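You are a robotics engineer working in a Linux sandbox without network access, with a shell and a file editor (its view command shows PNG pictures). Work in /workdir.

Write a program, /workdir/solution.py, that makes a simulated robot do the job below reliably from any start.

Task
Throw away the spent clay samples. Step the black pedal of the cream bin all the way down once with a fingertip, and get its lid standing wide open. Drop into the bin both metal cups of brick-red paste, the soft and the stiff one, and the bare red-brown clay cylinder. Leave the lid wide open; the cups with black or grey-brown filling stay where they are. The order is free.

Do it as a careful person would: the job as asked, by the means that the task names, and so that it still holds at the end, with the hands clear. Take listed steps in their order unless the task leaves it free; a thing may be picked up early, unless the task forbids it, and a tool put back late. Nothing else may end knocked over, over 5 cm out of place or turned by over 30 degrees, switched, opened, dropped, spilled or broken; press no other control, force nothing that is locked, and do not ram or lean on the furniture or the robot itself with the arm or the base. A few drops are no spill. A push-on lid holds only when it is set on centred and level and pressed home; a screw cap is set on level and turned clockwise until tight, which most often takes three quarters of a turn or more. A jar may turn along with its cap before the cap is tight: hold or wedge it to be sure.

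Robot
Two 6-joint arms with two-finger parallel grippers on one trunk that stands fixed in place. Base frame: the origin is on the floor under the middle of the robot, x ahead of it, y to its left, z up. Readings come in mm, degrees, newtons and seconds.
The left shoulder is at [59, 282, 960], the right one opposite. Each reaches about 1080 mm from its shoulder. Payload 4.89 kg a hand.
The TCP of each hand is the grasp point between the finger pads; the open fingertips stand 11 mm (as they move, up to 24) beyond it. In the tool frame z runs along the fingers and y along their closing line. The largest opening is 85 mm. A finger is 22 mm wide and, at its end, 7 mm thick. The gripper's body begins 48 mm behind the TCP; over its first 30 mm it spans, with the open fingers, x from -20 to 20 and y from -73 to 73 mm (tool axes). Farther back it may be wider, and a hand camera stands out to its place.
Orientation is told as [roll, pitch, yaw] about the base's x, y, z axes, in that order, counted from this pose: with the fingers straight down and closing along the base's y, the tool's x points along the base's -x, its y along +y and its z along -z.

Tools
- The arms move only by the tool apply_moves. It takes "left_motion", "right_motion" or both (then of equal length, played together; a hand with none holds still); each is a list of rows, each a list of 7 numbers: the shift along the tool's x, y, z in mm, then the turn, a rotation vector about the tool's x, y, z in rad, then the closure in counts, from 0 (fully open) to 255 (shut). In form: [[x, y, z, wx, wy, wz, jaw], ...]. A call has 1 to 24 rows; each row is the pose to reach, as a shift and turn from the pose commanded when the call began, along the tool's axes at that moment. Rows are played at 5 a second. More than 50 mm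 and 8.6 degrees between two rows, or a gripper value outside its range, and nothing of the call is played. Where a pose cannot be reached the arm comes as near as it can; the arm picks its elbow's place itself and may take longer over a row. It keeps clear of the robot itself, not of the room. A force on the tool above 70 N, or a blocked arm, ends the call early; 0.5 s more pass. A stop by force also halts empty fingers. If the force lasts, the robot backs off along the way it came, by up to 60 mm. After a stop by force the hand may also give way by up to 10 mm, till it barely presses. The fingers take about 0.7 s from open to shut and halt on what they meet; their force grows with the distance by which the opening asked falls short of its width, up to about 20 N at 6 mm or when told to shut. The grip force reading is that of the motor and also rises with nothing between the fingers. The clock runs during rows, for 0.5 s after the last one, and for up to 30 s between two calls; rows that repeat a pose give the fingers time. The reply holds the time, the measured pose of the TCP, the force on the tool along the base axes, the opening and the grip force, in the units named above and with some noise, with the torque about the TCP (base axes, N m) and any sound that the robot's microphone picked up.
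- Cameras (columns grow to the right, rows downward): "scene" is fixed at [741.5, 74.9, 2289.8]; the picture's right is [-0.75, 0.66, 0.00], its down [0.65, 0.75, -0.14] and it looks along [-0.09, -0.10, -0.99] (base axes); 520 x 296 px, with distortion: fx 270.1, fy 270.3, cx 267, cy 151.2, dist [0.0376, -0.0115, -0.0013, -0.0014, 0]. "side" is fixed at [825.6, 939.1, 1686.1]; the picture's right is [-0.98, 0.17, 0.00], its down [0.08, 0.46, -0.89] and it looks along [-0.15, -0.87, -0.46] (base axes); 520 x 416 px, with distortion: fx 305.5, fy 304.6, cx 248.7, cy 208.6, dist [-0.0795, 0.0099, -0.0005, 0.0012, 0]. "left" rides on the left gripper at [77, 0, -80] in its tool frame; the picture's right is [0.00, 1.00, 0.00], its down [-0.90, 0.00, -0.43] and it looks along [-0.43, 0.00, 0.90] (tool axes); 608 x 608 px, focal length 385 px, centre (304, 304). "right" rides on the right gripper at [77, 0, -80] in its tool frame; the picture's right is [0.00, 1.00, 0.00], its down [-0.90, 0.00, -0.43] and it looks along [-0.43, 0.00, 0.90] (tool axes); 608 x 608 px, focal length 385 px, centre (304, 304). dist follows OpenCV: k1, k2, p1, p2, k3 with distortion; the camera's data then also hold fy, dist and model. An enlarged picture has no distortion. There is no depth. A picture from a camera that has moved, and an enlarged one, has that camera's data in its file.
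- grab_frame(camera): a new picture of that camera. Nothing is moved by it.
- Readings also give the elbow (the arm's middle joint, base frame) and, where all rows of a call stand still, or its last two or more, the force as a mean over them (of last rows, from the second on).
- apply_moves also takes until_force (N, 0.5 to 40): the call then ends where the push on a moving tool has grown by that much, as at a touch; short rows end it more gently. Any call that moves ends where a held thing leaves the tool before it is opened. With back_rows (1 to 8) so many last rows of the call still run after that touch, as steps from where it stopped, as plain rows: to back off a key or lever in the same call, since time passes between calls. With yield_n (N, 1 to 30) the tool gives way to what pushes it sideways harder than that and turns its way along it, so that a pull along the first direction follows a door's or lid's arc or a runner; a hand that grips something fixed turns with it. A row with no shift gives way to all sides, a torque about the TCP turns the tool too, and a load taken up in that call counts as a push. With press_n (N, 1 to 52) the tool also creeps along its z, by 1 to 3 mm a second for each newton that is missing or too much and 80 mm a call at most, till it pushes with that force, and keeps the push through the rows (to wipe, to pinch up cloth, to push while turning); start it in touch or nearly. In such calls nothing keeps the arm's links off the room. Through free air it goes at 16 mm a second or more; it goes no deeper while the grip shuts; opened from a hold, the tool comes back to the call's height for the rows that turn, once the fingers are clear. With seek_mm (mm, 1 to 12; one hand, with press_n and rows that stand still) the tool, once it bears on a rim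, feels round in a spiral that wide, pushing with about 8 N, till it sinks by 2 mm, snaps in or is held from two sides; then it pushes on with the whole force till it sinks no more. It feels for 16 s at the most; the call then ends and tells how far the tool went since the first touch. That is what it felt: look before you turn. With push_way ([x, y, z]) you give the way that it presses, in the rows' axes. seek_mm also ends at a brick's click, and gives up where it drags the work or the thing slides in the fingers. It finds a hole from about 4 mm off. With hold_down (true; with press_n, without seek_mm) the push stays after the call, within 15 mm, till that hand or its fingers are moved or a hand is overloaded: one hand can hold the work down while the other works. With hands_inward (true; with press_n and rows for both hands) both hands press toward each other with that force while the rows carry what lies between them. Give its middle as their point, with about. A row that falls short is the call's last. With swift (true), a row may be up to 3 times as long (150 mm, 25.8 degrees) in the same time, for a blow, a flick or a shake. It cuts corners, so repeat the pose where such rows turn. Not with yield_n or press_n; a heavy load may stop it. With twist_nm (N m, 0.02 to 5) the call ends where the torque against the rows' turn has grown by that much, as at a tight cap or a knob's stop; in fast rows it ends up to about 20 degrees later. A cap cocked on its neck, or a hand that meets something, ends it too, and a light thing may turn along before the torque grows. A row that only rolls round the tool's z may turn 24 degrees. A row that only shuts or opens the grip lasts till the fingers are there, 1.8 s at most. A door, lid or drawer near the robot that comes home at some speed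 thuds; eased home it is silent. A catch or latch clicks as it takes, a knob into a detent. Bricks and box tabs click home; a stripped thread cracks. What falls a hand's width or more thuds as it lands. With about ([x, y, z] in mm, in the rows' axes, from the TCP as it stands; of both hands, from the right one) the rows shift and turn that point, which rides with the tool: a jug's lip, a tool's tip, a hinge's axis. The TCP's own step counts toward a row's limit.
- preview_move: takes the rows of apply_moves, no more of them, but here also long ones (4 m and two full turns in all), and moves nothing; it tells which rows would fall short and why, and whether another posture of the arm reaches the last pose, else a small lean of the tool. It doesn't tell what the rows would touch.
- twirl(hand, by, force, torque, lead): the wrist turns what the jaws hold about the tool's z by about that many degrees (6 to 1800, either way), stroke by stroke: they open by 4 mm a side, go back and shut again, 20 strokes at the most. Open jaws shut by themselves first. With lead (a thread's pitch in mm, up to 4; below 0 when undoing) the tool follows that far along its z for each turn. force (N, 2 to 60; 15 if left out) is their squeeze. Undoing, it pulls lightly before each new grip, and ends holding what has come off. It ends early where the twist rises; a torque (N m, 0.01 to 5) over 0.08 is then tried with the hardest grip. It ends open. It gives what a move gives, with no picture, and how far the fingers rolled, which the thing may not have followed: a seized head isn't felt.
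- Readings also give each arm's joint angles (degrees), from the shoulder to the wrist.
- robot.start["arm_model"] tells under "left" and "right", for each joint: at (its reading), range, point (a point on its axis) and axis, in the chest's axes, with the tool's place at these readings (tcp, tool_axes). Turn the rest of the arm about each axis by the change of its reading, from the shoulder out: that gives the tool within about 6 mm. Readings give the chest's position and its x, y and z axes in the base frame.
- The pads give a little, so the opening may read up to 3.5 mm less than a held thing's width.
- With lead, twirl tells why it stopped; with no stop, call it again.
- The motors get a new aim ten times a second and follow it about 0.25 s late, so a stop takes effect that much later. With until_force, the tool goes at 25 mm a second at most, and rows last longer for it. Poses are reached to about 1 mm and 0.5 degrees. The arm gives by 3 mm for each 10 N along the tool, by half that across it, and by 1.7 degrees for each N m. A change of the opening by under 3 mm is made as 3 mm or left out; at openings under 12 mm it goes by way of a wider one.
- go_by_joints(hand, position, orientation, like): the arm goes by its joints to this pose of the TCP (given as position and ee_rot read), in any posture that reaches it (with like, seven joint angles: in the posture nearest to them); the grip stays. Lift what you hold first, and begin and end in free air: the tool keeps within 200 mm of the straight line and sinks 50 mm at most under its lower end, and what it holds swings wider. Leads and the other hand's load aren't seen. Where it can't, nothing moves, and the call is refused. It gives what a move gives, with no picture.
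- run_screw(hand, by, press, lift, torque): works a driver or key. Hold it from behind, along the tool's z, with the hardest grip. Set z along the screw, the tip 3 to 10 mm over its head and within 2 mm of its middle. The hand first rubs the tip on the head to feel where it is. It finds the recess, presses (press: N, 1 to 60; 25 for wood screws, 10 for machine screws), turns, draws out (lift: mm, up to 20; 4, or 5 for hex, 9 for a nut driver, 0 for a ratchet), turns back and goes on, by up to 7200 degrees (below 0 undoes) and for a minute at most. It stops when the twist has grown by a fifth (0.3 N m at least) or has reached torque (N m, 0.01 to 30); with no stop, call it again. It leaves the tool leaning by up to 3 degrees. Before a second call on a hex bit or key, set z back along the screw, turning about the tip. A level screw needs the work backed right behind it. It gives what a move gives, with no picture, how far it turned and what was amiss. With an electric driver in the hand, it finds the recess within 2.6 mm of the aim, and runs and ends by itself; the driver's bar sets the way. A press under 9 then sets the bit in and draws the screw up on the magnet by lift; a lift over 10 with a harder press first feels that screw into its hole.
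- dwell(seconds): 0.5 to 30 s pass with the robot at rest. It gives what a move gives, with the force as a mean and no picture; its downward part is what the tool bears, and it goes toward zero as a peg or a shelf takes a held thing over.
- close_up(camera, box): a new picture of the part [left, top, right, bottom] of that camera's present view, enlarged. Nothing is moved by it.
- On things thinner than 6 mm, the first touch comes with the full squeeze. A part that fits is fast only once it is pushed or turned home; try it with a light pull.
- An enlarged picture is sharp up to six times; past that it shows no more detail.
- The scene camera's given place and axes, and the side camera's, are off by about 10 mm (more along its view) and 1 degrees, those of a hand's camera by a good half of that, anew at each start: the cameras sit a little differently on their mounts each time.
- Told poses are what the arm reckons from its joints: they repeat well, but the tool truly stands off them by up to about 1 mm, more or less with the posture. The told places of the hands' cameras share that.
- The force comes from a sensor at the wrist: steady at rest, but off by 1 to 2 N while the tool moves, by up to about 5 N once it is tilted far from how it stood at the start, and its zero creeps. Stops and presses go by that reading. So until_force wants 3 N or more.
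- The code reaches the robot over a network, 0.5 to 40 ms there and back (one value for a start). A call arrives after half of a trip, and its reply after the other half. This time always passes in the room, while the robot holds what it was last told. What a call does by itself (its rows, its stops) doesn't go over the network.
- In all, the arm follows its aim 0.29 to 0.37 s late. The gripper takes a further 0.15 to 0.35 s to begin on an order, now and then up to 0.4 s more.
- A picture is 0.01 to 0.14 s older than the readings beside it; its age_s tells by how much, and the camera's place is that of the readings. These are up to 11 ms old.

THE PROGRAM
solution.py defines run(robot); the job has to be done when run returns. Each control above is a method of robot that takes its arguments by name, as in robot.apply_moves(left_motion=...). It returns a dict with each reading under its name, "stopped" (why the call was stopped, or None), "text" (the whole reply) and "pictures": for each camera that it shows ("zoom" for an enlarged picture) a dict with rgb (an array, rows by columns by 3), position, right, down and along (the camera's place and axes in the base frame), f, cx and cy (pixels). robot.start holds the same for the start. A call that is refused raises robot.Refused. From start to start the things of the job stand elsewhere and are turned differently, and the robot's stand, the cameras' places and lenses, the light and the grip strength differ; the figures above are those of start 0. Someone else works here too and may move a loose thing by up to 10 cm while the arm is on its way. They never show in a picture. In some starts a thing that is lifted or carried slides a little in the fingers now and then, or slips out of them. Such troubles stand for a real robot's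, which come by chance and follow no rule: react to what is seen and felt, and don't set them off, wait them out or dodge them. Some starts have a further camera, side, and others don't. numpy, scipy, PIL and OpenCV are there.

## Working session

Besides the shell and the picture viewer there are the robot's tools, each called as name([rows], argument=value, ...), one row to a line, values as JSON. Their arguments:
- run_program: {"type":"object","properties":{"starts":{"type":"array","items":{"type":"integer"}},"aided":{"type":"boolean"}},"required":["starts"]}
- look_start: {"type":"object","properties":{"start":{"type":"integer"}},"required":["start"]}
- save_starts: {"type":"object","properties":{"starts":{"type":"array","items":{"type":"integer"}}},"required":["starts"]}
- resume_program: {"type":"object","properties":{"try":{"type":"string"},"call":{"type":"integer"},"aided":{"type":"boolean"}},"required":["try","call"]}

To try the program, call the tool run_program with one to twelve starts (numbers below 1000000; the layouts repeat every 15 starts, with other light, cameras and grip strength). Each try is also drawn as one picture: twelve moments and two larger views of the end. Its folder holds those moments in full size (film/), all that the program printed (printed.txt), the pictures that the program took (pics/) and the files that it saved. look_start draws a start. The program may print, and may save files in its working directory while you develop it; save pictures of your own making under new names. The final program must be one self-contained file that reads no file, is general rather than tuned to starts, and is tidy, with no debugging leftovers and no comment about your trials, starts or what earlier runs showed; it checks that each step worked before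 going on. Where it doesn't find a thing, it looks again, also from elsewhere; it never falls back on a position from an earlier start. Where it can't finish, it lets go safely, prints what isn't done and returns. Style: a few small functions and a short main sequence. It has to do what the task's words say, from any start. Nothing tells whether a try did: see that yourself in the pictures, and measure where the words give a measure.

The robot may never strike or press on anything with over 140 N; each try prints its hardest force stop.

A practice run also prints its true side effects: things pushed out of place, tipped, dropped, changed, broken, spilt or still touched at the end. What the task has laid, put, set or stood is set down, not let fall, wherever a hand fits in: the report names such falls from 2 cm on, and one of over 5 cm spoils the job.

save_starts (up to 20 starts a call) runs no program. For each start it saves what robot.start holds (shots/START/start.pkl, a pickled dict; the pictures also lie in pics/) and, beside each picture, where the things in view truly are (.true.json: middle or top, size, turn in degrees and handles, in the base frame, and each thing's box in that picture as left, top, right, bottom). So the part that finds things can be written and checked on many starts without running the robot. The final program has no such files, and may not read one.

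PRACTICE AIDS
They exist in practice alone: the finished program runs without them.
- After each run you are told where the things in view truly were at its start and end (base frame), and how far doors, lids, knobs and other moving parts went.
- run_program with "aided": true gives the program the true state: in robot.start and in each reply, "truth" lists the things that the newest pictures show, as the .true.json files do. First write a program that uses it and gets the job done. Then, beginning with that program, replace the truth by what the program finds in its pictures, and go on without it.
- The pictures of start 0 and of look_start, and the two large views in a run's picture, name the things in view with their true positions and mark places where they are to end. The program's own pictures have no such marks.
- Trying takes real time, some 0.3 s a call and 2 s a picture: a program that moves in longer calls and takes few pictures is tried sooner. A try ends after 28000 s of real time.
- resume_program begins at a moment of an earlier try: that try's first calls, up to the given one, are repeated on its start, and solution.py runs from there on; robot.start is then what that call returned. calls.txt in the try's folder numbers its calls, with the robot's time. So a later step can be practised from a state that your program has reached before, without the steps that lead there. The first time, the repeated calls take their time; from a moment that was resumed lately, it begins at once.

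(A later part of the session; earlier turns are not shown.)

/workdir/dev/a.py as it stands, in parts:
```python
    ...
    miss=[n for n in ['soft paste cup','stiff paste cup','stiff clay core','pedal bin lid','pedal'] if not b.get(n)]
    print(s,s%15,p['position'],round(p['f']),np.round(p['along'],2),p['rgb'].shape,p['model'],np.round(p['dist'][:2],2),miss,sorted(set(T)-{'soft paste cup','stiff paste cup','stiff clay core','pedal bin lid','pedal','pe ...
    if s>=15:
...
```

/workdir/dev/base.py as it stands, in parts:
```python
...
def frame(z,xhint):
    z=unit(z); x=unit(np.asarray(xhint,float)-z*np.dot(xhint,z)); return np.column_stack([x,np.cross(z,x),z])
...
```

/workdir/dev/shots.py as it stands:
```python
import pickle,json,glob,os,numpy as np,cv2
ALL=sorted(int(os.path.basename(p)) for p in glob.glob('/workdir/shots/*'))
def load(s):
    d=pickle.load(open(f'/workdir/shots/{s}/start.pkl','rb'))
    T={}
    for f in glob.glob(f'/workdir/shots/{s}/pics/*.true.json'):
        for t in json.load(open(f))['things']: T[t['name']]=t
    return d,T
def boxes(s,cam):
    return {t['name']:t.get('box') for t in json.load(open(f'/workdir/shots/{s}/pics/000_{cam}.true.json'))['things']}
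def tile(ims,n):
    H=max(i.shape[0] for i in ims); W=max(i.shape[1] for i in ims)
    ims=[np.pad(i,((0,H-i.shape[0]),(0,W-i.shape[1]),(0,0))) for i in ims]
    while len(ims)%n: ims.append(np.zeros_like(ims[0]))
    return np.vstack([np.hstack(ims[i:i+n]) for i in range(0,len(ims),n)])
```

View /workdir/dev/t2.png

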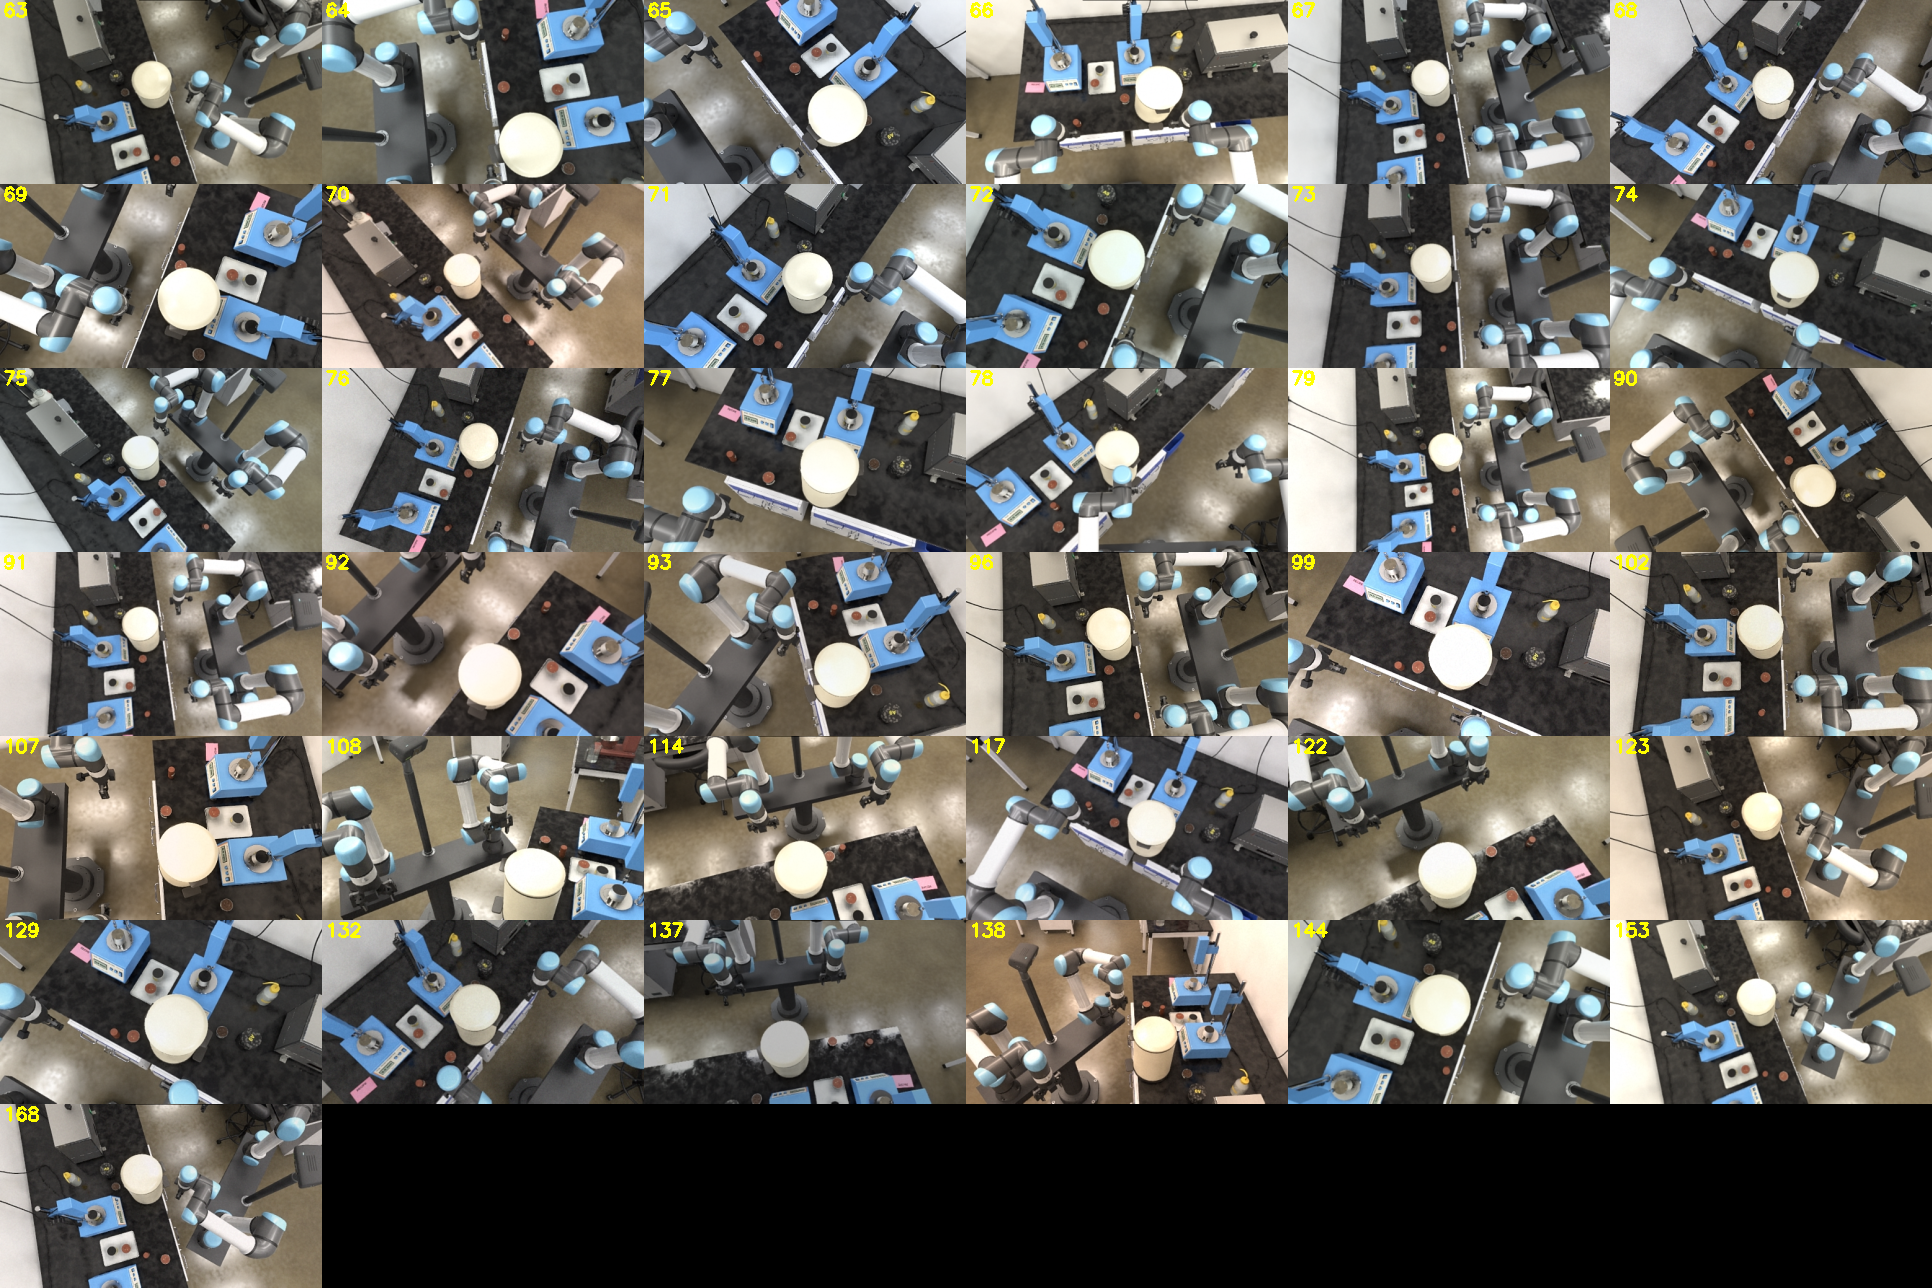

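```bash
cd /workdir; cat > dev/core.py <<'E'
"""Opens the pedal bin and drops the two cups of brick-red paste and the clay core into it.

Lengths are in mm and angles in degrees, in the base frame. A pose is a 4 x 4 matrix.
"""
import itertools
from collections import namedtuple

import cv2
import numpy as np
from scipy import ndimage, optimize
from scipy.spatial.transform import Rotation

UP = np.array([0.0, 0.0, 1.0])
BENCH = 870.0
BIN_RADIUS, RIM, LID_TOP = 125.0, BENCH + 347, BENCH + 380
PEDAL_TOP, PEDAL_REACH, PEDAL_STROKE = BENCH + 44, 158.0, 26.0
LID_AJAR, LID_WIDE = 68.0, 94.0
SIDE = {'left': 1, 'right': -1}
OPEN, SHUT = 0, 255
TIP = 24.0
ROOMY = 20.0


class GiveUp(Exception):
    """A step of the job cannot be finished."""


# ---------------------------------------------------------------- geometry

def level(heading):
    """Horizontal unit vectors with these headings."""
    angle = np.radians(heading)
    return np.stack([np.cos(angle), np.sin(angle), np.zeros_like(angle)], -1)


def heading_of(vector):
    return np.degrees(np.arctan2(vector[..., 1], vector[..., 0]))


def length(vectors):
    return np.linalg.norm(vectors, axis=-1)


def grid(*ranges):
    """All combinations of the ranges, one array for each range."""
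    return np.array(list(itertools.product(*ranges)), float).T


def tool_pose(point, heading, tilt, lean=0.0):
    """Tool at the point, its fingers tilted from straight down toward the heading."""
    angles = np.stack(np.broadcast_arrays(lean, np.negative(tilt), heading), -1)
    turn = Rotation.from_euler('xyz', angles, degrees=True).as_matrix() * [-1, 1, -1]
    pose = np.zeros(np.broadcast_shapes(turn.shape[:-2], np.shape(point)[:-1]) + (4, 4))
    pose[..., :3, :3], pose[..., :3, 3], pose[..., 3, 3] = turn, point, 1
    return pose


def shifted(pose, by=0.0, own=(0, 0, 0)):
    """The pose moved along the base's axes and along its own."""
    pose = pose.copy()
    pose[..., :3, 3] += by + pose[..., :3, :3] @ np.asarray(own, float)
    return pose


def between(start, end, shares):
    """Poses at these shares of the straight way from start to end."""
    step = np.linalg.inv(start) @ end
    turn = Rotation.from_matrix(step[..., :3, :3].reshape(-1, 3, 3)).as_rotvec()
    turns = Rotation.from_rotvec(np.multiply.outer(shares, turn).reshape(-1, 3)).as_matrix()
    part = np.repeat(step[None], len(shares), 0)
    part[..., :3, :3] = turns.reshape(part.shape[:-2] + (3, 3))
    part[..., :3, 3] = np.multiply.outer(shares, step[..., :3, 3])
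    return start @ part


# ---------------------------------------------------------------- the robot's shape and the room's

def hand_balls(opening):
    """Balls (x, y, z, radius) in the tool frame that cover the hand, fingertips first."""
    half, ahead = opening / 2, 24 - 13 * (opening / 85) ** 2
    fingers = [(half + 3, ahead - 9, 9), (half + 5, ahead - 28, 11), (half + 16 + 12 * (1 - opening / 85), -33, 16),
               (48 + opening / 12, -58, 17), (30 + opening / 3, -80, 17)]
    return np.array([(0, side * y, z, r) for y, z, r in fingers for side in (-1, 1)]
                    + [(0, 0, -75, 32), (82, 0, -95, 22), (55, 0, -110, 14), (-40, 0, -98, 28), (0, 0, -125, 42),
                       (0, 0, -165, 42), (0, 0, -205, 44), (0, 0, -242, 46), (0, 0, -272, 46)])


def arm_balls(hand, poses, opening):
    """Centres and radii of balls that cover hand and arm, and how far the poses are within reach."""
    upper, fore, offset, side = 425.0, 392.0, 134.0, SIDE[hand]
    base = np.array([60.0, 420.0 * side, 960.0])
    wrist = poses[..., :3, 3] - 242 * poses[..., :3, 2]
    swing = np.degrees(np.arcsin(offset / np.maximum(length((wrist - base)[..., :2]), offset)))
    across = level(heading_of(wrist - base) + side * swing + 90)
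    link = np.cross(poses[..., :3, 2], across)
    unlocked = np.maximum(length(link), 1e-6)
    link = link / unlocked[..., None]
    shoulder, bend, out = base - side * offset * across, wrist - 100 * link, side * 127 * across
    span = length(bend - shoulder)[..., None]
    line, along = (bend - shoulder) / span, (upper ** 2 - fore ** 2 + span ** 2) / (2 * span)
    elbow = shoulder + along * line + np.sqrt(np.maximum(upper ** 2 - along ** 2, 0)) * np.cross(line, across)
    limbs = [(shoulder, elbow, 6, 66), (elbow + out, bend + out, 7, 60), (bend + 1.15 * out, bend - 20 * link, 3, 52),
             (bend + 45 * link, wrist, 1, 46)]
    limbs = [(a + (b - a) * share, r) for a, b, count, r in limbs for share in np.linspace(0, 1, count)]
    own = hand_balls(opening)
    centres = poses[..., None, :3, 3] + own[:, :3] @ np.swapaxes(poses[..., :3, :3], -1, -2)
    centres = np.concatenate([centres, np.stack([c for c, _ in limbs], -2)], -2)
    roll = np.degrees(np.arccos(np.clip(-np.sum(link * poses[..., :3, 0], -1), -1, 1)))
    reach = np.min([808 - span[..., 0], span[..., 0] - 280, 200 * (unlocked - 0.4), 160 - roll], 0)
    return centres, np.concatenate([own[:, 3], [r for _, r in limbs]]), reach


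def outside(aside, above):
    """Distance to an upright prism from the distances to its wall and its top."""
    return np.where((aside > 0) & (above > 0), np.hypot(aside, above), np.maximum(aside, above))


class Room:
    """What is known of the bin and of everything else that the arms must keep off."""

    def __init__(self):
        self.bin, self.facing, self.lid = None, None, 0.0
        self.posts, self.machines = [], None

    def lid_frame(self, angle):
        """The hinge, and the lid's axes: toward its tab, along the hinge and out of its top."""
        front, turn = level(self.facing), np.radians(angle)
        ahead, top = front * np.cos(turn) + UP * np.sin(turn), UP * np.cos(turn) - front * np.sin(turn)
        return np.append(self.bin, RIM + 2) - BIN_RADIUS * front, np.array([ahead, np.cross(top, ahead), top])

    def to_lid(self, points, angle):
        hinge, axes = self.lid_frame(angle)
        local = (points - hinge) @ axes.T
        disc = outside(length(local[..., :2] - [BIN_RADIUS, 0]) - 130, abs(local[..., 2] - 13) - 18)
        return np.minimum(disc, length(np.maximum(abs(local - [258, 0, 2]) - [18, 42, 6], 0)))

    def distance(self, points, lid=True):
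        posts = self.posts + [(*self.bin, BIN_RADIUS + 3, RIM)]
        if self.facing is None:
            posts = posts + [(*self.bin, BIN_RADIUS + 30, LID_TOP)]
        gaps = [outside(length(points[..., :2] - [x, y]) - radius, points[..., 2] - top) for x, y, radius, top in posts]
        if self.facing is not None and lid:
            gaps.append(self.to_lid(points, self.lid))
        if self.machines is not None:
            aside = self.machines(points)
            gaps += [outside(aside, points[..., 2] - BENCH - 165), outside(aside + 65, points[..., 2] - BENCH - 620)]
        return np.min(gaps + [points[..., 2] - BENCH + 12], 0)


# ---------------------------------------------------------------- moving

class Rig:
    """The robot, with its last readings and moves that are planned round the room."""

    def __init__(self, robot):
        self.robot, self.reply, self.room = robot, robot.start, Room()
        self.jaw, self.laden = dict.fromkeys(SIDE, OPEN), dict.fromkeys(SIDE, False)

    def read(self, hand, name):
        return np.array(self.reply[f'{hand}_{name}'], float)

    def pose(self, hand):
        roll, pitch, yaw = self.read(hand, 'ee_rot')
        return tool_pose(self.read(hand, 'position'), yaw, -pitch, roll)

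    def clearance(self, hand, poses, opening=None, other_pose=None, lid=None):
        """The least gap to room and other arm at each pose; below zero where it is out of reach."""
        opening = self.read(hand, 'width') if opening is None else opening
        centres, radii, reach = arm_balls(hand, poses, opening)
        gaps = self.room.distance(centres, lid is None) - radii
        if lid is not None:
            gaps[..., 4:] = np.minimum(gaps, self.room.to_lid(centres, lid) - radii)[..., 4:]
        other = other_hand(hand)
        others, sizes, _ = arm_balls(other, self.pose(other) if other_pose is None else other_pose, 85)
        for centre, size in zip(others, sizes):
            gaps = np.minimum(gaps, length(centres - centre) - radii - size - 25)
        gap = np.minimum(gaps.min(-1), np.where(reach < 0, reach - ROOMY, np.inf))
        if self.laden[hand]:
            gap = np.minimum(gap, self.room.distance(poses[..., :3, 3]) - 45)
        return np.minimum(gap, ROOMY)

    def play(self, hand, rows, **stops):
        rows = [[*map(float, row), self.jaw[hand]] for row in rows]
        self.reply = self.robot.apply_moves(**{f'{hand}_motion': rows}, **stops)
        return self.reply['stopped']

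    def nudge(self, hand, by, speed, **stops):
        """Shifts the commanded pose, slowly and evenly. Returns why it was stopped, if it was."""
        count = int(np.clip(np.ceil(5 * length(by) / speed), 1, 24))
        step = np.append(by @ self.pose(hand)[:3, :3], [0, 0, 0])
        return self.play(hand, np.outer(np.linspace(0, 1, count + 1)[1:], step), **stops)

    def glide(self, hand, goal):
        """Goes straight to the goal, with a soft start and end."""
        for _ in range(5):
            step = np.linalg.inv(self.pose(hand)) @ goal
            step = np.append(step[:3, 3], Rotation.from_matrix(step[:3, :3]).as_rotvec())
            count = int(max(length(step[:3]) / 28, np.degrees(length(step[3:])) / 5)) + 3
            shares = (1 - np.cos(np.linspace(0, np.pi, min(count, 23) + 1)[1:])) / 2 * min(1, 23 / count)
            stopped = self.play(hand, np.outer(np.append(shares, shares[-1]), step))
            if stopped or length(self.pose(hand)[:3, 3] - goal[:3, 3]) < 4:
                return stopped
        return 'the pose was not reached'

    def route(self, hand, goal):
        """The poses of the shortest clear way to the goal, straight or by one turning point."""
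        start, shares = self.pose(hand), np.linspace(0, 1, 17)
        direct = self.clearance(hand, between(start, goal, np.linspace(0, 1, 33)))
        enough = min(direct[0], direct[-1]) - 4
        if direct.min() >= enough:
            return [goal]
        middle = between(start, goal, [0.5])[0]
        top = max(start[2, 3], goal[2, 3])
        points = [middle[:3, 3] * [1, 1, 0] + [x, y, top + z] for x, y, z in grid(
            range(-320, 161, 80), range(-240, 241, 80), (-160, -80, 0, 80, 160)).T]
        points += [[*pose[:2, 3], top + z] for pose in (start, goal) for z in (0, 40, 120)]
        turns = np.array([shifted(pose, point - pose[:3, 3]) for pose in (start, middle, goal) for point in points])
        turns = turns[self.clearance(hand, turns) >= enough]
        turns = turns[np.argsort(length(turns[:, :3, 3] - start[:3, 3]) + length(turns[:, :3, 3] - goal[:3, 3]))]
        for batch in np.array_split(turns, len(turns) // 40 + 1) if len(turns) else []:
            ways = np.concatenate([between(start, batch, shares), between(batch, goal, shares)])
            clear = self.clearance(hand, ways).min(0) >= enough
            if clear.any():
                return [batch[clear.argmax()], goal]
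        return None

    def travel(self, hand, goal):
        """Goes to the goal by a clear way. Returns why it was stopped, if it was."""
        for pose in self.route(hand, goal) or self.detour(hand, goal):
            stopped = self.glide(hand, pose)
            if stopped:
                return stopped

    def detour(self, hand, goal):
        raise GiveUp(f'no clear way for the {hand} arm')

    def grip(self, hand, jaw):
        self.jaw[hand] = jaw
        self.play(hand, np.zeros((4, 6)))
        return self.read(hand, 'width')


def other_hand(hand):
    return 'right' if hand == 'left' else 'left'


def rest_pose(hand):
    return tool_pose([330, 430 * SIDE[hand], 1300], 0, 0)


def best(score, *choices):
    index = np.argmax(score)
    return (score[index], *(choice[index] for choice in choices))


# ---------------------------------------------------------------- choosing poses

def plan_step(rig, hand):
    """A pose with the shut fingertips on the pedal, leaning away from the bin."""
    room = rig.room
    swing, tilt = grid(range(-60, 61, 15), (25, 35, 45, 55))
    spot = np.append(room.bin, PEDAL_TOP) + PEDAL_REACH * level(room.facing)
    poses = shifted(tool_pose(spot, room.facing + 180 + swing, tilt), own=(-11, 0, -TIP))
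    stroke = np.array([shifted(poses, z * UP) for z in (90, 0, -30)])
    gap = rig.clearance(hand, stroke, 0, rest_pose(other_hand(hand))).min(0)
    return gap - abs(swing) / 15 - tilt / 10, poses


def plan_push(rig, hand, other_pose):
    """A pose with the shut fingertips just before the raised lid, and the shift that tips it over."""
    room = rig.room
    height, aside, swing, tilt = grid((130, 160, 190), (-60, -30, 0, 30, 60), range(-60, 61, 15), (60, 75, 90))
    hinge, axes = room.lid_frame(90)
    spot = hinge + np.outer(height, axes[0]) + np.outer(aside, axes[1])
    poses = shifted(tool_pose(spot, room.facing + 180 + swing, tilt), own=(0, 0, -TIP))
    ajar, wide = (np.outer(height / np.tan(np.radians(angle)), level(room.facing)) for angle in (LID_AJAR, LID_WIDE))
    start, end = shifted(poses, ajar + 45 * level(room.facing)), shifted(poses, wide)
    gap = np.min([rig.clearance(hand, pose, 0, other_pose, lid) for pose, lid in (
        (start, LID_AJAR), (shifted(poses, ajar), LID_AJAR), (shifted(end, -15 * level(room.facing)), LID_WIDE))], 0)
    return best(gap - abs(swing) / 15 - abs(aside) / 20 - abs(height - 170) / 20 - abs(tilt - 80) / 20, start, end)


def plan_opening(rig):
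    """The hand for the pedal and its pose there, such that the other hand gets at the lid."""
    plans = []
    for hand in SIDE:
        scores, poses = plan_step(rig, hand)
        for index in np.argsort(-scores)[:4]:
            push = plan_push(rig, other_hand(hand), shifted(poses[index], -30 * UP))[0]
            plans.append((min(scores[index], push) + (scores[index] + push) / 10, hand, poses[index]))
    return max(plans, key=lambda plan: plan[0])


def plan_drop(rig, hand, tilt_held=35.0):
    room = rig.room
    x, y, swing, tilt = grid((-40, -20, 0, 20), (-40, -20, 0, 20, 40), range(-45, 46, 15), range(15, 76, 10))
    toward = heading_of(room.bin - [60, 282 * SIDE[hand]])
    spot = np.append(room.bin, RIM + 66) + np.outer(x, level(toward)) + np.outer(y, level(toward + 90))
    poses = tool_pose(spot, toward + swing, tilt)
    gap = rig.clearance(hand, poses, 85, rest_pose(other_hand(hand)))
    off = np.hypot(x, y)
    return best(gap - off / 10 - 50 * (off > 46) - abs(tilt - tilt_held) / 10 - abs(swing) / 30, poses)


def hover(pose):
    return shifted(pose, 110 * UP, own=(0, 0, -30))


def plan_grasp(rig, hand, spot):
    toward = heading_of(spot[:2] - [60, 282 * SIDE[hand]])
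    swing, tilt = grid(range(-90, 91, 10), range(0, 51, 5))
    poses = tool_pose(spot, toward + swing, tilt)
    gap = rig.clearance(hand, between(poses, hover(poses), np.linspace(0, 1, 5)), 85, rest_pose(other_hand(hand))).min(0)
    return best(gap - abs(tilt - 20) / 10 - abs(swing) / 30, poses)
E
cat > dev/plan_test.py <<'E'
import sys,time; sys.path.insert(0,'dev')
from shots import *
from core import *
def ee(p): return np.round(p[:3,3]),np.round(Rotation.from_matrix(p[:3,:3]*[-1,1,-1]).as_euler('xyz',degrees=True))
class R: pass
for s in range(15):
    d,T=load(s); r=R(); r.start=d; rig=Rig(r); room=rig.room
    room.bin=np.array(T['pedal bin']['centre'][:2]); room.facing=T['pedal bin']['yaw']-90
    if s==0:
        c,rad,reach=arm_balls('left',rig.pose('left'),85); print(np.round(c[19:]),reach)
    t=time.time()
    sc,h,p=plan_opening(rig)
    q=plan_push(rig,other_hand(h),shifted(p,-30*UP))
    print(s,'pedal',round(sc,1),h,*ee(p),'push',round(q[0],1),*ee(q[1]),round(time.time()-t,1))
    room.lid=94
    for h in SIDE:
        q=plan_drop(rig,h); print('    drop',h,round(q[0],1),*ee(q[1]),end='')
    print()
    for n in ['stiff clay core','stiff paste cup','soft paste cup']:
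        q=plan_grasp(rig,'left',np.array([*T[n]['centre'][:2],908])); print('   ',n,round(q[0],1),*ee(q[1]),end='')
    print()
E
python3 dev/plan_test.py
```

```text
[[  59.  286.  960.]
 [  53.  286. 1045.]
 [  48.  286. 1130.]
 [  42.  286. 1214.]
 [  36.  286. 1299.]
 [  31.  286. 1384.]
 [  32.  413. 1384.]
 [  96.  413. 1399.]
 [ 159.  412. 1413.]
 [ 223.  412. 1428.]
 [ 287.  411. 1442.]
 [ 350.  411. 1457.]
 [ 414.  410. 1471.]
 [ 414.  429. 1471.]
 [ 404.  356. 1471.]
 [ 393.  283. 1472.]
 [ 458.  283. 1471.]] 119.9999999774831
0 pedal 18.5 left [ 563. -250.  939.] [  0. -45.   0.] push 19.2 [ 722. -250. 1385.] [  0. -75.   0.] 0.4
    drop left 18.0 [ 730. -250. 1283.] [  0. -55. -38.]    drop right 20.0 [ 730. -250. 1283.] [ -0. -35.   3.]
    stiff clay core 20.0 [686. 435. 908.] [ -0. -20.  14.]    stiff paste cup 20.0 [715. -37. 908.] [  0. -20. -26.]    soft paste cup 20.0 [897. 109. 908.] [ -0. -20. -12.]
1 pedal 18.5 left [ 613. -200.  939.] [  0. -45.   0.] push 19.2 [ 772. -200. 1385.] [  0. -75.   0.] 0.4
    drop left 18.0 [ 780. -200. 1283.] [  0. -55. -34.]    drop right 20.0 [ 780. -200. 1283.] [  0. -35.   6.]
    stiff clay core 20.0 [824. 415. 908.] [  0. -20.  10.]    stiff paste cup 18.7 [819. -16. 908.] [ -0. -20. -61.]    soft paste cup 20.0 [945. 189. 908.] [  0. -20.  -6.]
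2 pedal -55.7 right [ 878. -194.  939.] [ -0. -45. 103.] push -52.0 [ 788.  -27. 1355.] [  0. -75.  43.] 0.4
    drop left 14.6 [ 795.  -35. 1283.] [  0. -35. -22.]    drop right 20.0 [ 840.  -31. 1283.] [  0. -35.  18.]
    stiff clay core 20.0 [829. 513. 908.] [  0. -20.  17.]    stiff paste cup 20.0 [778. 270. 908.] [  0. -20.  -1.]    soft paste cup 18.7 [1047.  240.  908.] [ -0. -30. -12.]
3 pedal 18.5 right [534. 189. 939.] [  0. -45.  49.] push 19.2 [ 639.  309. 1385.] [ -0. -75.  49.] 0.4
    drop left 20.0 [ 644.  315. 1283.] [ -0. -35.   3.]    drop right 19.0 [ 644.  315. 1283.] [  0. -45.  46.]
    stiff clay core 20.0 [398. 735. 908.] [  0. -20.  53.]    stiff paste cup 18.0 [269. 695. 908.] [ 0.  0. 63.]    soft paste cup 20.0 [543. 765. 908.] [ -0. -20.  45.]
4 pedal 18.5 left [ 518. -181.  939.] [  0. -45.   8.] push 19.2 [ 676. -159. 1385.] [  0. -75.   8.] 0.4
    drop left 20.0 [ 684. -158. 1283.] [  0. -35. -35.]    drop right 20.0 [ 684. -158. 1283.] [ -0. -35.  11.]
    stiff clay core 20.0 [701. 464. 908.] [ -0. -20.  16.]    stiff paste cup 20.0 [641. 159. 908.] [  0. -20. -12.]    soft paste cup 20.0 [923.  99. 908.] [  0. -20. -12.]
5 pedal 18.5 left [ 613. -250.  939.] [  0. -45.   0.] push 19.2 [ 772. -250. 1385.] [  0. -75.   0.] 0.4
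    drop left 16.0 [ 764. -238. 1283.] [ -0. -55. -36.]    drop right 20.0 [ 780. -250. 1283.] [ -0. -35.   3.]
    stiff clay core 20.0 [703. 328. 908.] [  0. -20.   4.]    stiff paste cup 20.0 [826. 131. 908.] [  0. -20. -11.]    soft paste cup 19.5 [986. 126. 908.] [  0. -25. -10.]
6 pedal 18.5 left [ 563. -200.  939.] [  0. -45.   0.] push 19.2 [ 722. -200. 1385.] [  0. -75.   0.] 0.4
    drop left 19.0 [ 730. -200. 1283.] [  0. -45. -36.]    drop right 20.0 [ 730. -200. 1283.] [ -0. -35.   7.]
    stiff clay core 20.0 [653. 308. 908.] [  0. -20.   3.]    stiff paste cup 18.7 [792. -15. 908.] [  0. -20. -62.]    soft paste cup 20.0 [921. 182. 908.] [  0. -20.  -7.]
7 pedal 18.5 left [ 563. -150.  939.] [  0. -45.   0.] push 19.2 [ 722. -150. 1385.] [  0. -75.   0.] 0.4
    drop left 20.0 [ 730. -150. 1283.] [  0. -35. -33.]    drop right 20.0 [ 730. -150. 1283.] [  0. -35.  11.]
    stiff clay core 20.0 [790. 416. 908.] [  0. -20.  10.]    stiff paste cup 20.0 [738. 224. 908.] [  0. -20.  -5.]    soft paste cup 20.0 [896. 167. 908.] [  0. -20.  -8.]
8 pedal 18.5 left [ 613. -200.  939.] [  0. -45.   0.] push 19.2 [ 772. -200. 1385.] [  0. -75.   0.] 0.4
    drop left 18.0 [ 780. -200. 1283.] [  0. -55. -34.]    drop right 20.0 [ 780. -200. 1283.] [  0. -35.   6.]
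    stiff clay core 20.0 [882. 375. 908.] [  0. -20.   6.]    stiff paste cup 20.0 [745. 147. 908.] [  0. -20. -11.]    soft paste cup 20.0 [977. 186. 908.] [  0. -20.  -6.]
9 pedal -49.6 right [ 746. -321.  939.] [  0. -45.  92.] push -46.5 [ 689. -140. 1355.] [ -0. -75.  32.] 0.4
    drop left 15.5 [ 696. -149. 1283.] [ -0. -35. -33.]    drop right 20.0 [ 740. -154. 1283.] [  0. -35.  11.]
    stiff clay core 20.0 [623. 127. 908.] [  0. -20. -15.]    stiff paste cup 20.0 [654.  35. 908.] [ -0. -20. -23.]    soft paste cup 20.0 [926.  86. 908.] [  0. -20. -13.]
10 pedal 18.5 left [ 572. -208.  939.] [  0. -45.  -5.] push 19.2 [ 731. -222. 1385.] [ -0. -75.  -5.] 0.4
    drop left 19.0 [ 739. -223. 1283.] [ -0. -45. -37.]    drop right 20.0 [ 739. -223. 1283.] [  0. -35.   5.]
    stiff clay core 20.0 [673. 462. 908.] [  0. -20.  16.]    stiff paste cup 20.0 [680. 218. 908.] [  0. -20.  -6.]    soft paste cup 20.0 [950. 145. 908.] [  0. -20.  -9.]
11 pedal 18.5 left [ 563. -250.  939.] [  0. -45.   0.] push 19.2 [ 722. -250. 1385.] [  0. -75.   0.] 0.4
    drop left 18.0 [ 730. -250. 1283.] [  0. -55. -38.]    drop right 20.0 [ 730. -250. 1283.] [ -0. -35.   3.]
    stiff clay core 20.0 [688.  96. 908.] [  0. -20. -16.]    stiff paste cup 20.0 [799. 137. 908.] [  0. -20. -11.]    soft paste cup 20.0 [912. 136. 908.] [  0. -20. -10.]
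12 pedal 18.5 left [528. -63. 939.] [ -0. -45.   9.] push 19.2 [ 685.  -38. 1385.] [  0. -75.   9.] 0.4
    drop left 20.0 [ 693.  -37. 1283.] [ -0. -35. -27.]    drop right 20.0 [ 693.  -37. 1283.] [ -0. -35.  21.]
    stiff clay core 20.0 [715. 427. 908.] [  0. -20.  12.]    stiff paste cup 20.0 [688. 209. 908.] [  0. -20.  -7.]    soft paste cup 20.0 [933. 231. 908.] [  0. -20.  -3.]
13 pedal 18.5 left [ 613. -150.  939.] [  0. -45.   0.] push 19.2 [ 772. -150. 1385.] [  0. -75.   0.] 0.4
    drop left 19.0 [ 780. -150. 1283.] [ -0. -45. -31.]    drop right 20.0 [ 780. -150. 1283.] [  0. -35.  10.]
    stiff clay core 20.0 [744. 372. 908.] [  0. -20.   7.]    stiff paste cup 20.0 [679. 226. 908.] [ -0. -20.  -5.]    soft paste cup 20.0 [944. 169. 908.] [  0. -20.  -7.]
14 pedal 18.5 left [ 613. -150.  939.] [  0. -45.   0.] push 19.2 [ 772. -150. 1385.] [  0. -75.   0.] 0.4
    drop left 19.0 [ 780. -150. 1283.] [ -0. -45. -31.]    drop right 20.0 [ 780. -150. 1283.] [  0. -35.  10.]
    stiff clay core 20.0 [810. 438. 908.] [ -0. -20.  12.]    stiff paste cup 20.0 [833. 335. 908.] [  0. -20.   4.]    soft paste cup 20.0 [955. 242. 908.] [  0. -20.  -3.]
```

```bash
cd /workdir; python3 - <<'E'
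s=open('dev/core.py').read()
s=s.replace('''    def distance(self, points, lid=True):
''','''    def distance(self, points, lid=None):
''')
s=s.replace('''        if self.facing is not None and lid:
            gaps.append(self.to_lid(points, self.lid))''','''        if self.facing is not None:
            gaps.append(self.to_lid(points, self.lid if lid is None else lid))''')
s=s.replace('''opening=None, other_pose=None, lid=None):''','''opening=None, other_pose=None, lid=None, touching=False):''')
s=s.replace('''        gaps = self.room.distance(centres, lid is None) - radii
        if lid is not None:
            gaps[..., 4:] = np.minimum(gaps, self.room.to_lid(centres, lid) - radii)[..., 4:]
''','''        if touching:
            centres, radii = centres[..., 4:, :], radii[4:]
        gaps = self.room.distance(centres, lid) - radii
''')
s=s.replace('''(25, 35, 45, 55))''','''(25, 30, 35, 45))''')
s=s.replace('''rig.clearance(hand, stroke, 0, rest_pose(other_hand(hand))).min(0)
    return gap - abs(swing) / 15 - tilt / 10, poses''','''rig.clearance(hand, stroke, 0, rest_pose(other_hand(hand)), touching=True).min(0)
    return gap - abs(swing) / 15 - abs(tilt - 25) / 5, poses''')
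s=s.replace('''grid((130, 160, 190), (-60, -30, 0, 30, 60), range(-60, 61, 15), (60, 75, 90))''','''grid((125, 150, 180), (-95, -75, -40, 0, 40, 75, 95), range(-90, 91, 15), (65, 80))''')
s=s.replace('''rig.clearance(hand, pose, 0, other_pose, lid) for''','''rig.clearance(hand, pose, 0, other_pose, lid, True) for''')
s=s.replace('''    return best(gap - abs(swing) / 15 - abs(aside) / 20 - abs(height - 170) / 20 - abs(tilt - 80) / 20, start, end)''','''    off = np.hypot(height - BIN_RADIUS, aside)
    return best(gap - abs(swing) / 30 - off / 20 - 50 * (off > 100) + (height - 180) / 12 - abs(tilt - 80) / 20, start, end)''')
open('dev/core.py','w').write(s)
E
python3 dev/plan_test.py | grep pedal
```

```text
0 pedal 20.8 left [ 567. -250.  940.] [  0. -35.   0.] push 17.2 [ 714. -250. 1403.] [  0. -80.   0.] 0.6
1 pedal 20.8 left [ 617. -200.  940.] [  0. -35.   0.] push 17.2 [ 764. -200. 1403.] [  0. -80.   0.] 0.6
2 pedal 2.2 right [ 877. -190.  940.] [  0. -35. 103.] push 0.4 [ 724.  -44. 1379.] [ -0. -65.  28.] 0.6
3 pedal 20.1 right [537. 192. 940.] [  0. -35.  49.] push 16.6 [ 603.  329. 1403.] [  0. -80.  49.] 0.6
4 pedal 20.8 left [ 523. -181.  940.] [  0. -35.   8.] push 17.2 [ 668. -160. 1403.] [  0. -80.   8.] 0.7
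5 pedal 20.8 left [ 617. -250.  940.] [  0. -35.   0.] push 17.2 [ 764. -250. 1403.] [  0. -80.   0.] 0.6
6 pedal 20.8 left [ 567. -200.  940.] [  0. -35.   0.] push 17.2 [ 714. -200. 1403.] [  0. -80.   0.] 0.6
7 pedal 20.8 left [ 567. -150.  940.] [  0. -35.   0.] push 17.2 [ 714. -150. 1403.] [  0. -80.   0.] 0.6
8 pedal 20.8 left [ 617. -200.  940.] [  0. -35.   0.] push 17.2 [ 764. -200. 1403.] [  0. -80.   0.] 0.7
9 pedal 3.3 right [ 746. -317.  940.] [ -0. -35.  92.] push 1.4 [ 622. -145. 1373.] [  0. -80.  17.] 0.6
10 pedal 20.8 left [ 577. -209.  940.] [  0. -35.  -5.] push 17.2 [ 723. -222. 1403.] [  0. -80.  -5.] 0.7
11 pedal 20.8 left [ 567. -250.  940.] [  0. -35.   0.] push 17.2 [ 714. -250. 1403.] [  0. -80.   0.] 0.6
12 pedal 20.8 left [532. -62. 940.] [  0. -35.   9.] push 17.2 [ 677.  -40. 1403.] [  0. -80.   9.] 0.7
13 pedal 20.8 left [ 617. -150.  940.] [  0. -35.   0.] push 17.2 [ 764. -150. 1403.] [  0. -80.   0.] 0.7
14 pedal 20.8 left [ 617. -150.  940.] [  0. -35.   0.] push 17.2 [ 764. -150. 1403.] [  0. -80.   0.] 0.6
```

```bash
cd /workdir; python3 - <<'E'
s=open('dev/core.py').read()
s=s.replace('''by + pose[..., :3, :3] @ np.asarray(own, float)''','''by + np.einsum('...ij,...j->...i', pose[..., :3, :3], own)''')
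s=s.replace('''TIP = 24.0
''','''TIP = 24.0
CAMERA, CAMERA_ALONG, CAMERA_SLANT = np.array([77.0, 0, -80]), np.array([-0.43, 0, 0.903]), 25.5
''')
s+='''

def plan_look(rig, hand, target, heading, slope, distance):
    """A pose from which the hand's camera looks at the target, as nearly as it can in the way asked."""
    swing, steeper, farther = grid(range(-40, 41, 10), (-10, 0, 10, 20), (0.85, 1, 1.15, 1.3))
    poses = tool_pose(target, heading + swing, slope + steeper - CAMERA_SLANT)
    poses = shifted(poses, own=-CAMERA - np.outer(distance * farther, CAMERA_ALONG))
    gap = rig.clearance(hand, poses, 85, rest_pose(other_hand(hand)))
    return best(gap - abs(swing) / 5 - abs(steeper) / 4 - 15 * abs(farther - 1), poses)
'''
open('dev/core.py','w').write(s)
E
cat > dev/aided.py <<'E'

import pickle,time
LOG=[]
def truth(r): return {t['name']:t for t in r['truth']}
def snap(rig,tag,cam,box=None):
    r=rig.robot.grab_frame(camera=cam) if box is None else rig.robot.close_up(camera=cam,box=box)
    LOG.append((tag,list(r['pictures'].values())[0],truth(r),{k:v for k,v in r.items() if k not in('pictures','truth')}))
    return truth(r)
def rep(rig,h,tag=''):
    r=rig.reply; T=truth(r)
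    print(tag,r['t'],h,r[h+'_position'],r[h+'_ee_rot'],'F',r[h+'_wrist_force'],'w',r[h+'_width'],'stop',r['stopped'],{n:t['now'] for n,t in T.items() if n.startswith('pedal') and 'now' in t},[l for l in r['text'].split('\n') if ':' not in l[:25] or 'heard' in l])
def go(rig,h,p):
    o=other_hand(h)
    st=rig.travel(h,p)
    if st: print('STOPPED',st)
    return st
def pix(p,P):
    d=P-p['position']; z=d@p['along']; return np.stack([p['cx']+p['f']*(d@p['right'])/z,p['cy']+p['f']*(d@p['down'])/z],-1)
def run(robot):
    try: job(robot)
    finally: pickle.dump(LOG,open('log.pkl','wb'))
def job(robot):
    rig=Rig(robot); room=rig.room
    T=truth(robot.start)
    for c,p in robot.start['pictures'].items(): LOG.append(('start_'+c,p,T,{}))
    room.bin=np.array(T['pedal bin']['centre'][:2]); facing=T['pedal bin']['yaw']-90
    names=['stiff clay core','stiff paste cup','soft paste cup']
    room.posts=[(*T[n]['centre'][:2],T[n]['size'][0]/2,T[n]['foot_top_z'][1]) for n in names]
    for h in SIDE: go(rig,h,rest_pose(h)); rep(rig,h,'rest')
    sc=robot.start['pictures']['scene']
    uv=pix(sc,np.array([[*(room.bin+d),z] for d in([200,0],[-200,0],[0,200],[0,-200]) for z in(900,1240)]))
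    snap(rig,'scene','scene')
    snap(rig,'binzoom','scene',[int(x) for x in(*np.maximum(uv.min(0),0),*np.minimum(uv.max(0),[520,296]))])
    toward=heading_of(room.bin)
    for sw in(0,65,-65):
        hd=toward+sw
        plans=[(*plan_look(rig,h,np.append(room.bin,RIM-70)-BIN_RADIUS*level(hd),hd,45,350),h) for h in SIDE]
        s,p,h=max(plans,key=lambda x:x[0]); print('look',sw,h,s)
        if s<0: continue
        o=other_hand(h)
        if length(rig.pose(o)[:3,3]-rest_pose(o)[:3,3])>20: go(rig,o,rest_pose(o))
        go(rig,h,p); rep(rig,h,'look'); snap(rig,f'bin{sw}',h)
    go(rig,h,rest_pose(h))
    room.facing=facing
    s,h,p=plan_opening(rig); o=other_hand(h); print('opening',s,h)
    for x in SIDE:
        if length(rig.pose(x)[:3,3]-rest_pose(x)[:3,3])>20: go(rig,x,rest_pose(x))
    rig.jaw[h]=SHUT
    go(rig,h,shifted(p,130*UP+40*level(facing))); rep(rig,h,'above'); snap(rig,'pedal',h)
    rig.glide(h,shifted(p,15*UP)); rep(rig,h)
    st=rig.nudge(h,-30*UP,10,until_force=3); rep(rig,h,'touch')
    rig.nudge(h,-24*UP,12); rep(rig,h,'down')
    for i in range(12):
        z=rig.read(h,'position')[2]
        rig.nudge(h,-2.5*UP,6); rep(rig,h,'more')
        if z-rig.read(h,'position')[2]<.8 and rig.read(h,'wrist_force')[2]>10: break
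    room.lid=LID_AJAR
    s,a,b=plan_push(rig,o,rig.pose(h)); print('push',s)
    rig.jaw[o]=SHUT
    go(rig,o,a); rep(rig,o,'before push'); snap(rig,'ajar',o); snap(rig,'ajar_scene','scene')
    d=b[:3,3]-a[:3,3]
    for k in range(10):
        rig.nudge(o,d/10,25,until_force=4); rep(rig,o,f'push {k}')
    rig.glide(o,a); rep(rig,o,'back'); snap(rig,'wide',o); snap(rig,'wide_scene','scene')
    room.lid=LID_WIDE
    rig.jaw[o]=OPEN
    go(rig,o,rest_pose(o))
    rig.nudge(h,70*UP,30); rep(rig,h,'released')
    rig.glide(h,shifted(p,130*UP+40*level(facing)))
    rig.jaw[h]=OPEN
    go(rig,h,rest_pose(h))
    T.update(snap(rig,'scene2','scene'))
    h='left'
    todo=sorted(names,key=lambda n:length(np.array(T[n]['centre'][:2])-[60,282]))
    for n in todo[:]:
      for attempt in range(3):
        def posts(): return [(*T[m]['centre'][:2],T[m]['size'][0]/2,T[m]['foot_top_z'][1]) for m in todo if m!=n]
        for k in range(4):
            room.posts=posts()
            c=np.array([*T[n]['centre'][:2],min(BENCH+38,T[n]['foot_top_z'][1]-14)])
            s,p=plan_grasp(rig,h,c); print(n,'grasp',s,c)
            go(rig,h,hover(p)); rep(rig,h,'hover'); T.update(snap(rig,'hover '+n,h))
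            if length(np.array(T[n]['centre'][:2])-c[:2])<5: break
            print('MOVED',T[n])
        rig.glide(h,shifted(p,45*UP)); 
        rig.nudge(h,p[:3,3]-rig.pose(h)[:3,3],25,until_force=5); rep(rig,h,'down'); T.update(snap(rig,'around '+n,h))
        w=rig.grip(h,SHUT); rep(rig,h,'grip')
        st=rig.glide(h,hover(p)) ; rep(rig,h,'lifted'); snap(rig,'held '+n,h)
        rig.laden[h]=True
        if not st and w>20:
            s,q=plan_drop(rig,h); st=go(rig,h,q); rep(rig,h,'over'); snap(rig,'over '+n,h)
        rig.laden[h]=False
        rig.grip(h,OPEN); rep(rig,h,'let go')
        if not st and w>20: break
        print('TROUBLE',st,w); rig.reply=robot.dwell(seconds=3); T.update(snap(rig,'trouble',h)); go(rig,h,rest_pose(h)); T.update(snap(rig,'trouble_scene','scene')); print(T[n])
        if length(np.array(T[n]['centre'][:2])-room.bin)<120 or T[n]['centre'][2]<800: break
      todo.remove(n)
    go(rig,h,rest_pose(h)); snap(rig,'end','scene')
E
cat dev/core.py dev/aided.py > solution.py
```

```text
(no output)
```

run_program(starts=[0], aided=true)

```text
start 0: the program ran to its end; ended at 207 s after 104 calls; force stops 0; side effects: none; picture: runs/009_start0/film.png
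truly, at the start (base frame, mm): pedal middle [580.0, -250.0, 909.0], turned to -0.0 degrees (shut 0.0, open 6.0); pedal bin lid middle [729.0, -250.0, 1233.0], turned to -0.0 degrees (shut 0.0, open 94.0); stiff paste cup middle [715.0, -37.0, 895.0], turned 158.0 degrees; pedal bin middle [730.0, -250.0, 1042.0], turned -90.0 degrees; stiff clay core middle [686.0, 435.0, 908.0], turned 116.0 degrees; soft paste cup middle [897.0, 109.0, 899.0], turned -72.0 degrees
truly, at the end (base frame, mm): pedal middle [581.0, -251.0, 909.0], turned to -0.0 degrees (shut 0.0, open 6.0); pedal bin lid middle [879.0, -250.0, 1344.0], turned to 94.0 degrees (shut 0.0, open 94.0); stiff paste cup middle [790.0, -311.0, 926.0], turned 45.0 degrees; pedal bin middle [731.0, -251.0, 1042.0], turned -90.0 degrees; stiff clay core middle [684.0, -198.0, 913.0], turned 67.0 degrees; soft paste cup middle [754.0, -264.0, 919.0], turned -103.0 degrees
truly, parts that move: pedal turns from 0 (shut) to 6 (open) degrees: -0 at the start, -0 to 6.5 on the way, -0 at the end; pedal bin lid turns from 0 (shut) to 94 (open) degrees: -0 at the start, -0 to 94 on the way, 94 at the end; sealant penetrometer head slides from 0 (shut) to 88 (open) mm: 0 at the start, 0 to 0 on the way, 0 at the end; sealant penetrometer cone slides from 0 (shut) to 35 (open) mm: 0 at the start, 0 to 0 on the way, 0 at the end; soil penetrometer power switch turns from -7 (shut) to 7 (open) degrees: 7 at the start, 7 to 7 on the way, 7 at the end; sealant penetrometer start button slides from 0 (shut) to 4 (open) mm: -0 at the start, -0 to -0 on the way, -0 at the end; sealant penetrometer zero button slides from 0 (shut) to 4 (open) mm: -0 at the start, -0 to -0 on the way, -0 at the end; sealant penetrometer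 power switch turns from -7 (shut) to 7 (open) degrees: 7 at the start, 7 to 7 on the way, 7 at the end
5 left [759.6, 41.6, 1043.9] [0.1, -19.9, -18.9] F [0.1, -0.1, -0.5] w 84.7 stop None {'pedal': -0.0, 'pedal bin lid': 94.0} ["left joints allow a turn about the tool's z of: [170.0, -170.0]"]
down 162.2 left [769.6, 37.9, 906.0] [0.1, -19.9, -18.9] F [0.3, 0.1, -0.7] w 84.7 stop None {'pedal': -0.0, 'pedal bin lid': 94.0} ["left joints allow a turn about the tool's z of: [170.0, -170.0]"]
grip 164.3 left [769.6, 37.9, 906.2] [0.1, -19.9, -19.1] F [-0.1, 0.4, 0.2] w 63.9 stop None {'pedal': -0.0, 'pedal bin lid': 94.0} ["left joints allow a turn about the tool's z of: [170.0, -170.0]"]
lifted 166.6 left [758.1, 41.3, 1044.4] [0.1, -19.9, -19.1] F [0.7, 0.2, -4.1] w 63.9 stop None {'pedal': -0.0, 'pedal bin lid': 94.0} ["left joints allow a turn about the tool's z of: [170.0, -170.0]"]
over 172.8 left [729.9, -250.3, 1283.1] [0.1, -55.3, -38.5] F [3.0, 1.4, -3.6] w 63.6 stop None {'pedal': -0.0, 'pedal bin lid': 94.0} ["left joints allow a turn about the tool's z of: [170.0, -170.0]"]
let go 174.7 left [730.0, -250.2, 1283.0] [0.1, -55.3, -38.5] F [2.5, 1.4, -0.4] w 85.3 stop None {'pedal': -0.0, 'pedal bin lid': 94.0} ["left joints allow a turn about the tool's z of: [170.0, -170.0]", 'heard: thud']
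soft paste cup grasp 20.0 [897. 109. 908.]
hover 181.3 left [886.1, 111.1, 1046.5] [-0.1, -20.1, -11.6] F [0.4, -0.1, -0.5] w 85.3 stop None {'pedal': -0.0, 'pedal bin lid': 94.0} ["left joints allow a turn about the tool's z of: [170.0, -170.0]"]
down 185.9 left [897.1, 109.2, 908.1] [-0.1, -19.9, -11.6] F [0.3, 0.0, 0.2] w 85.3 stop None {'pedal': -0.0, 'pedal bin lid': 94.0} ["left joints allow a turn about the tool's z of: [170.0, -170.0]"]
grip 187.9 left [897.0, 109.2, 908.2] [-0.1, -19.9, -11.6] F [-0.1, -0.3, 0.0] w 63.9 stop None {'pedal': -0.0, 'pedal bin lid': 94.0} ["left joints allow a turn about the tool's z of: [170.0, -170.0]"]
lifted 190.2 left [887.0, 111.2, 1046.3] [-0.1, -19.9, -11.6] F [0.4, -0.1, -3.7] w 63.9 stop None {'pedal': -0.0, 'pedal bin lid': 94.0} ["left joints allow a turn about the tool's z of: [170.0, -170.0]"]
over 196.4 left [729.8, -249.4, 1282.9] [0.5, -55.1, -39.0] F [2.7, 1.6, -3.5] w 63.9 stop None {'pedal': -0.0, 'pedal bin lid': 94.0} ["left joints allow a turn about the tool's z of: [170.0, -170.0]"]
let go 198.5 left [729.9, -249.8, 1282.5] [0.4, -55.0, -39.0] F [2.4, 0.9, -0.3] w 85.3 stop None {'pedal': -0.0, 'pedal bin lid': 94.0} ["left joints allow a turn about the tool's z of: [170.0, -170.0]", 'heard: thud']
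```

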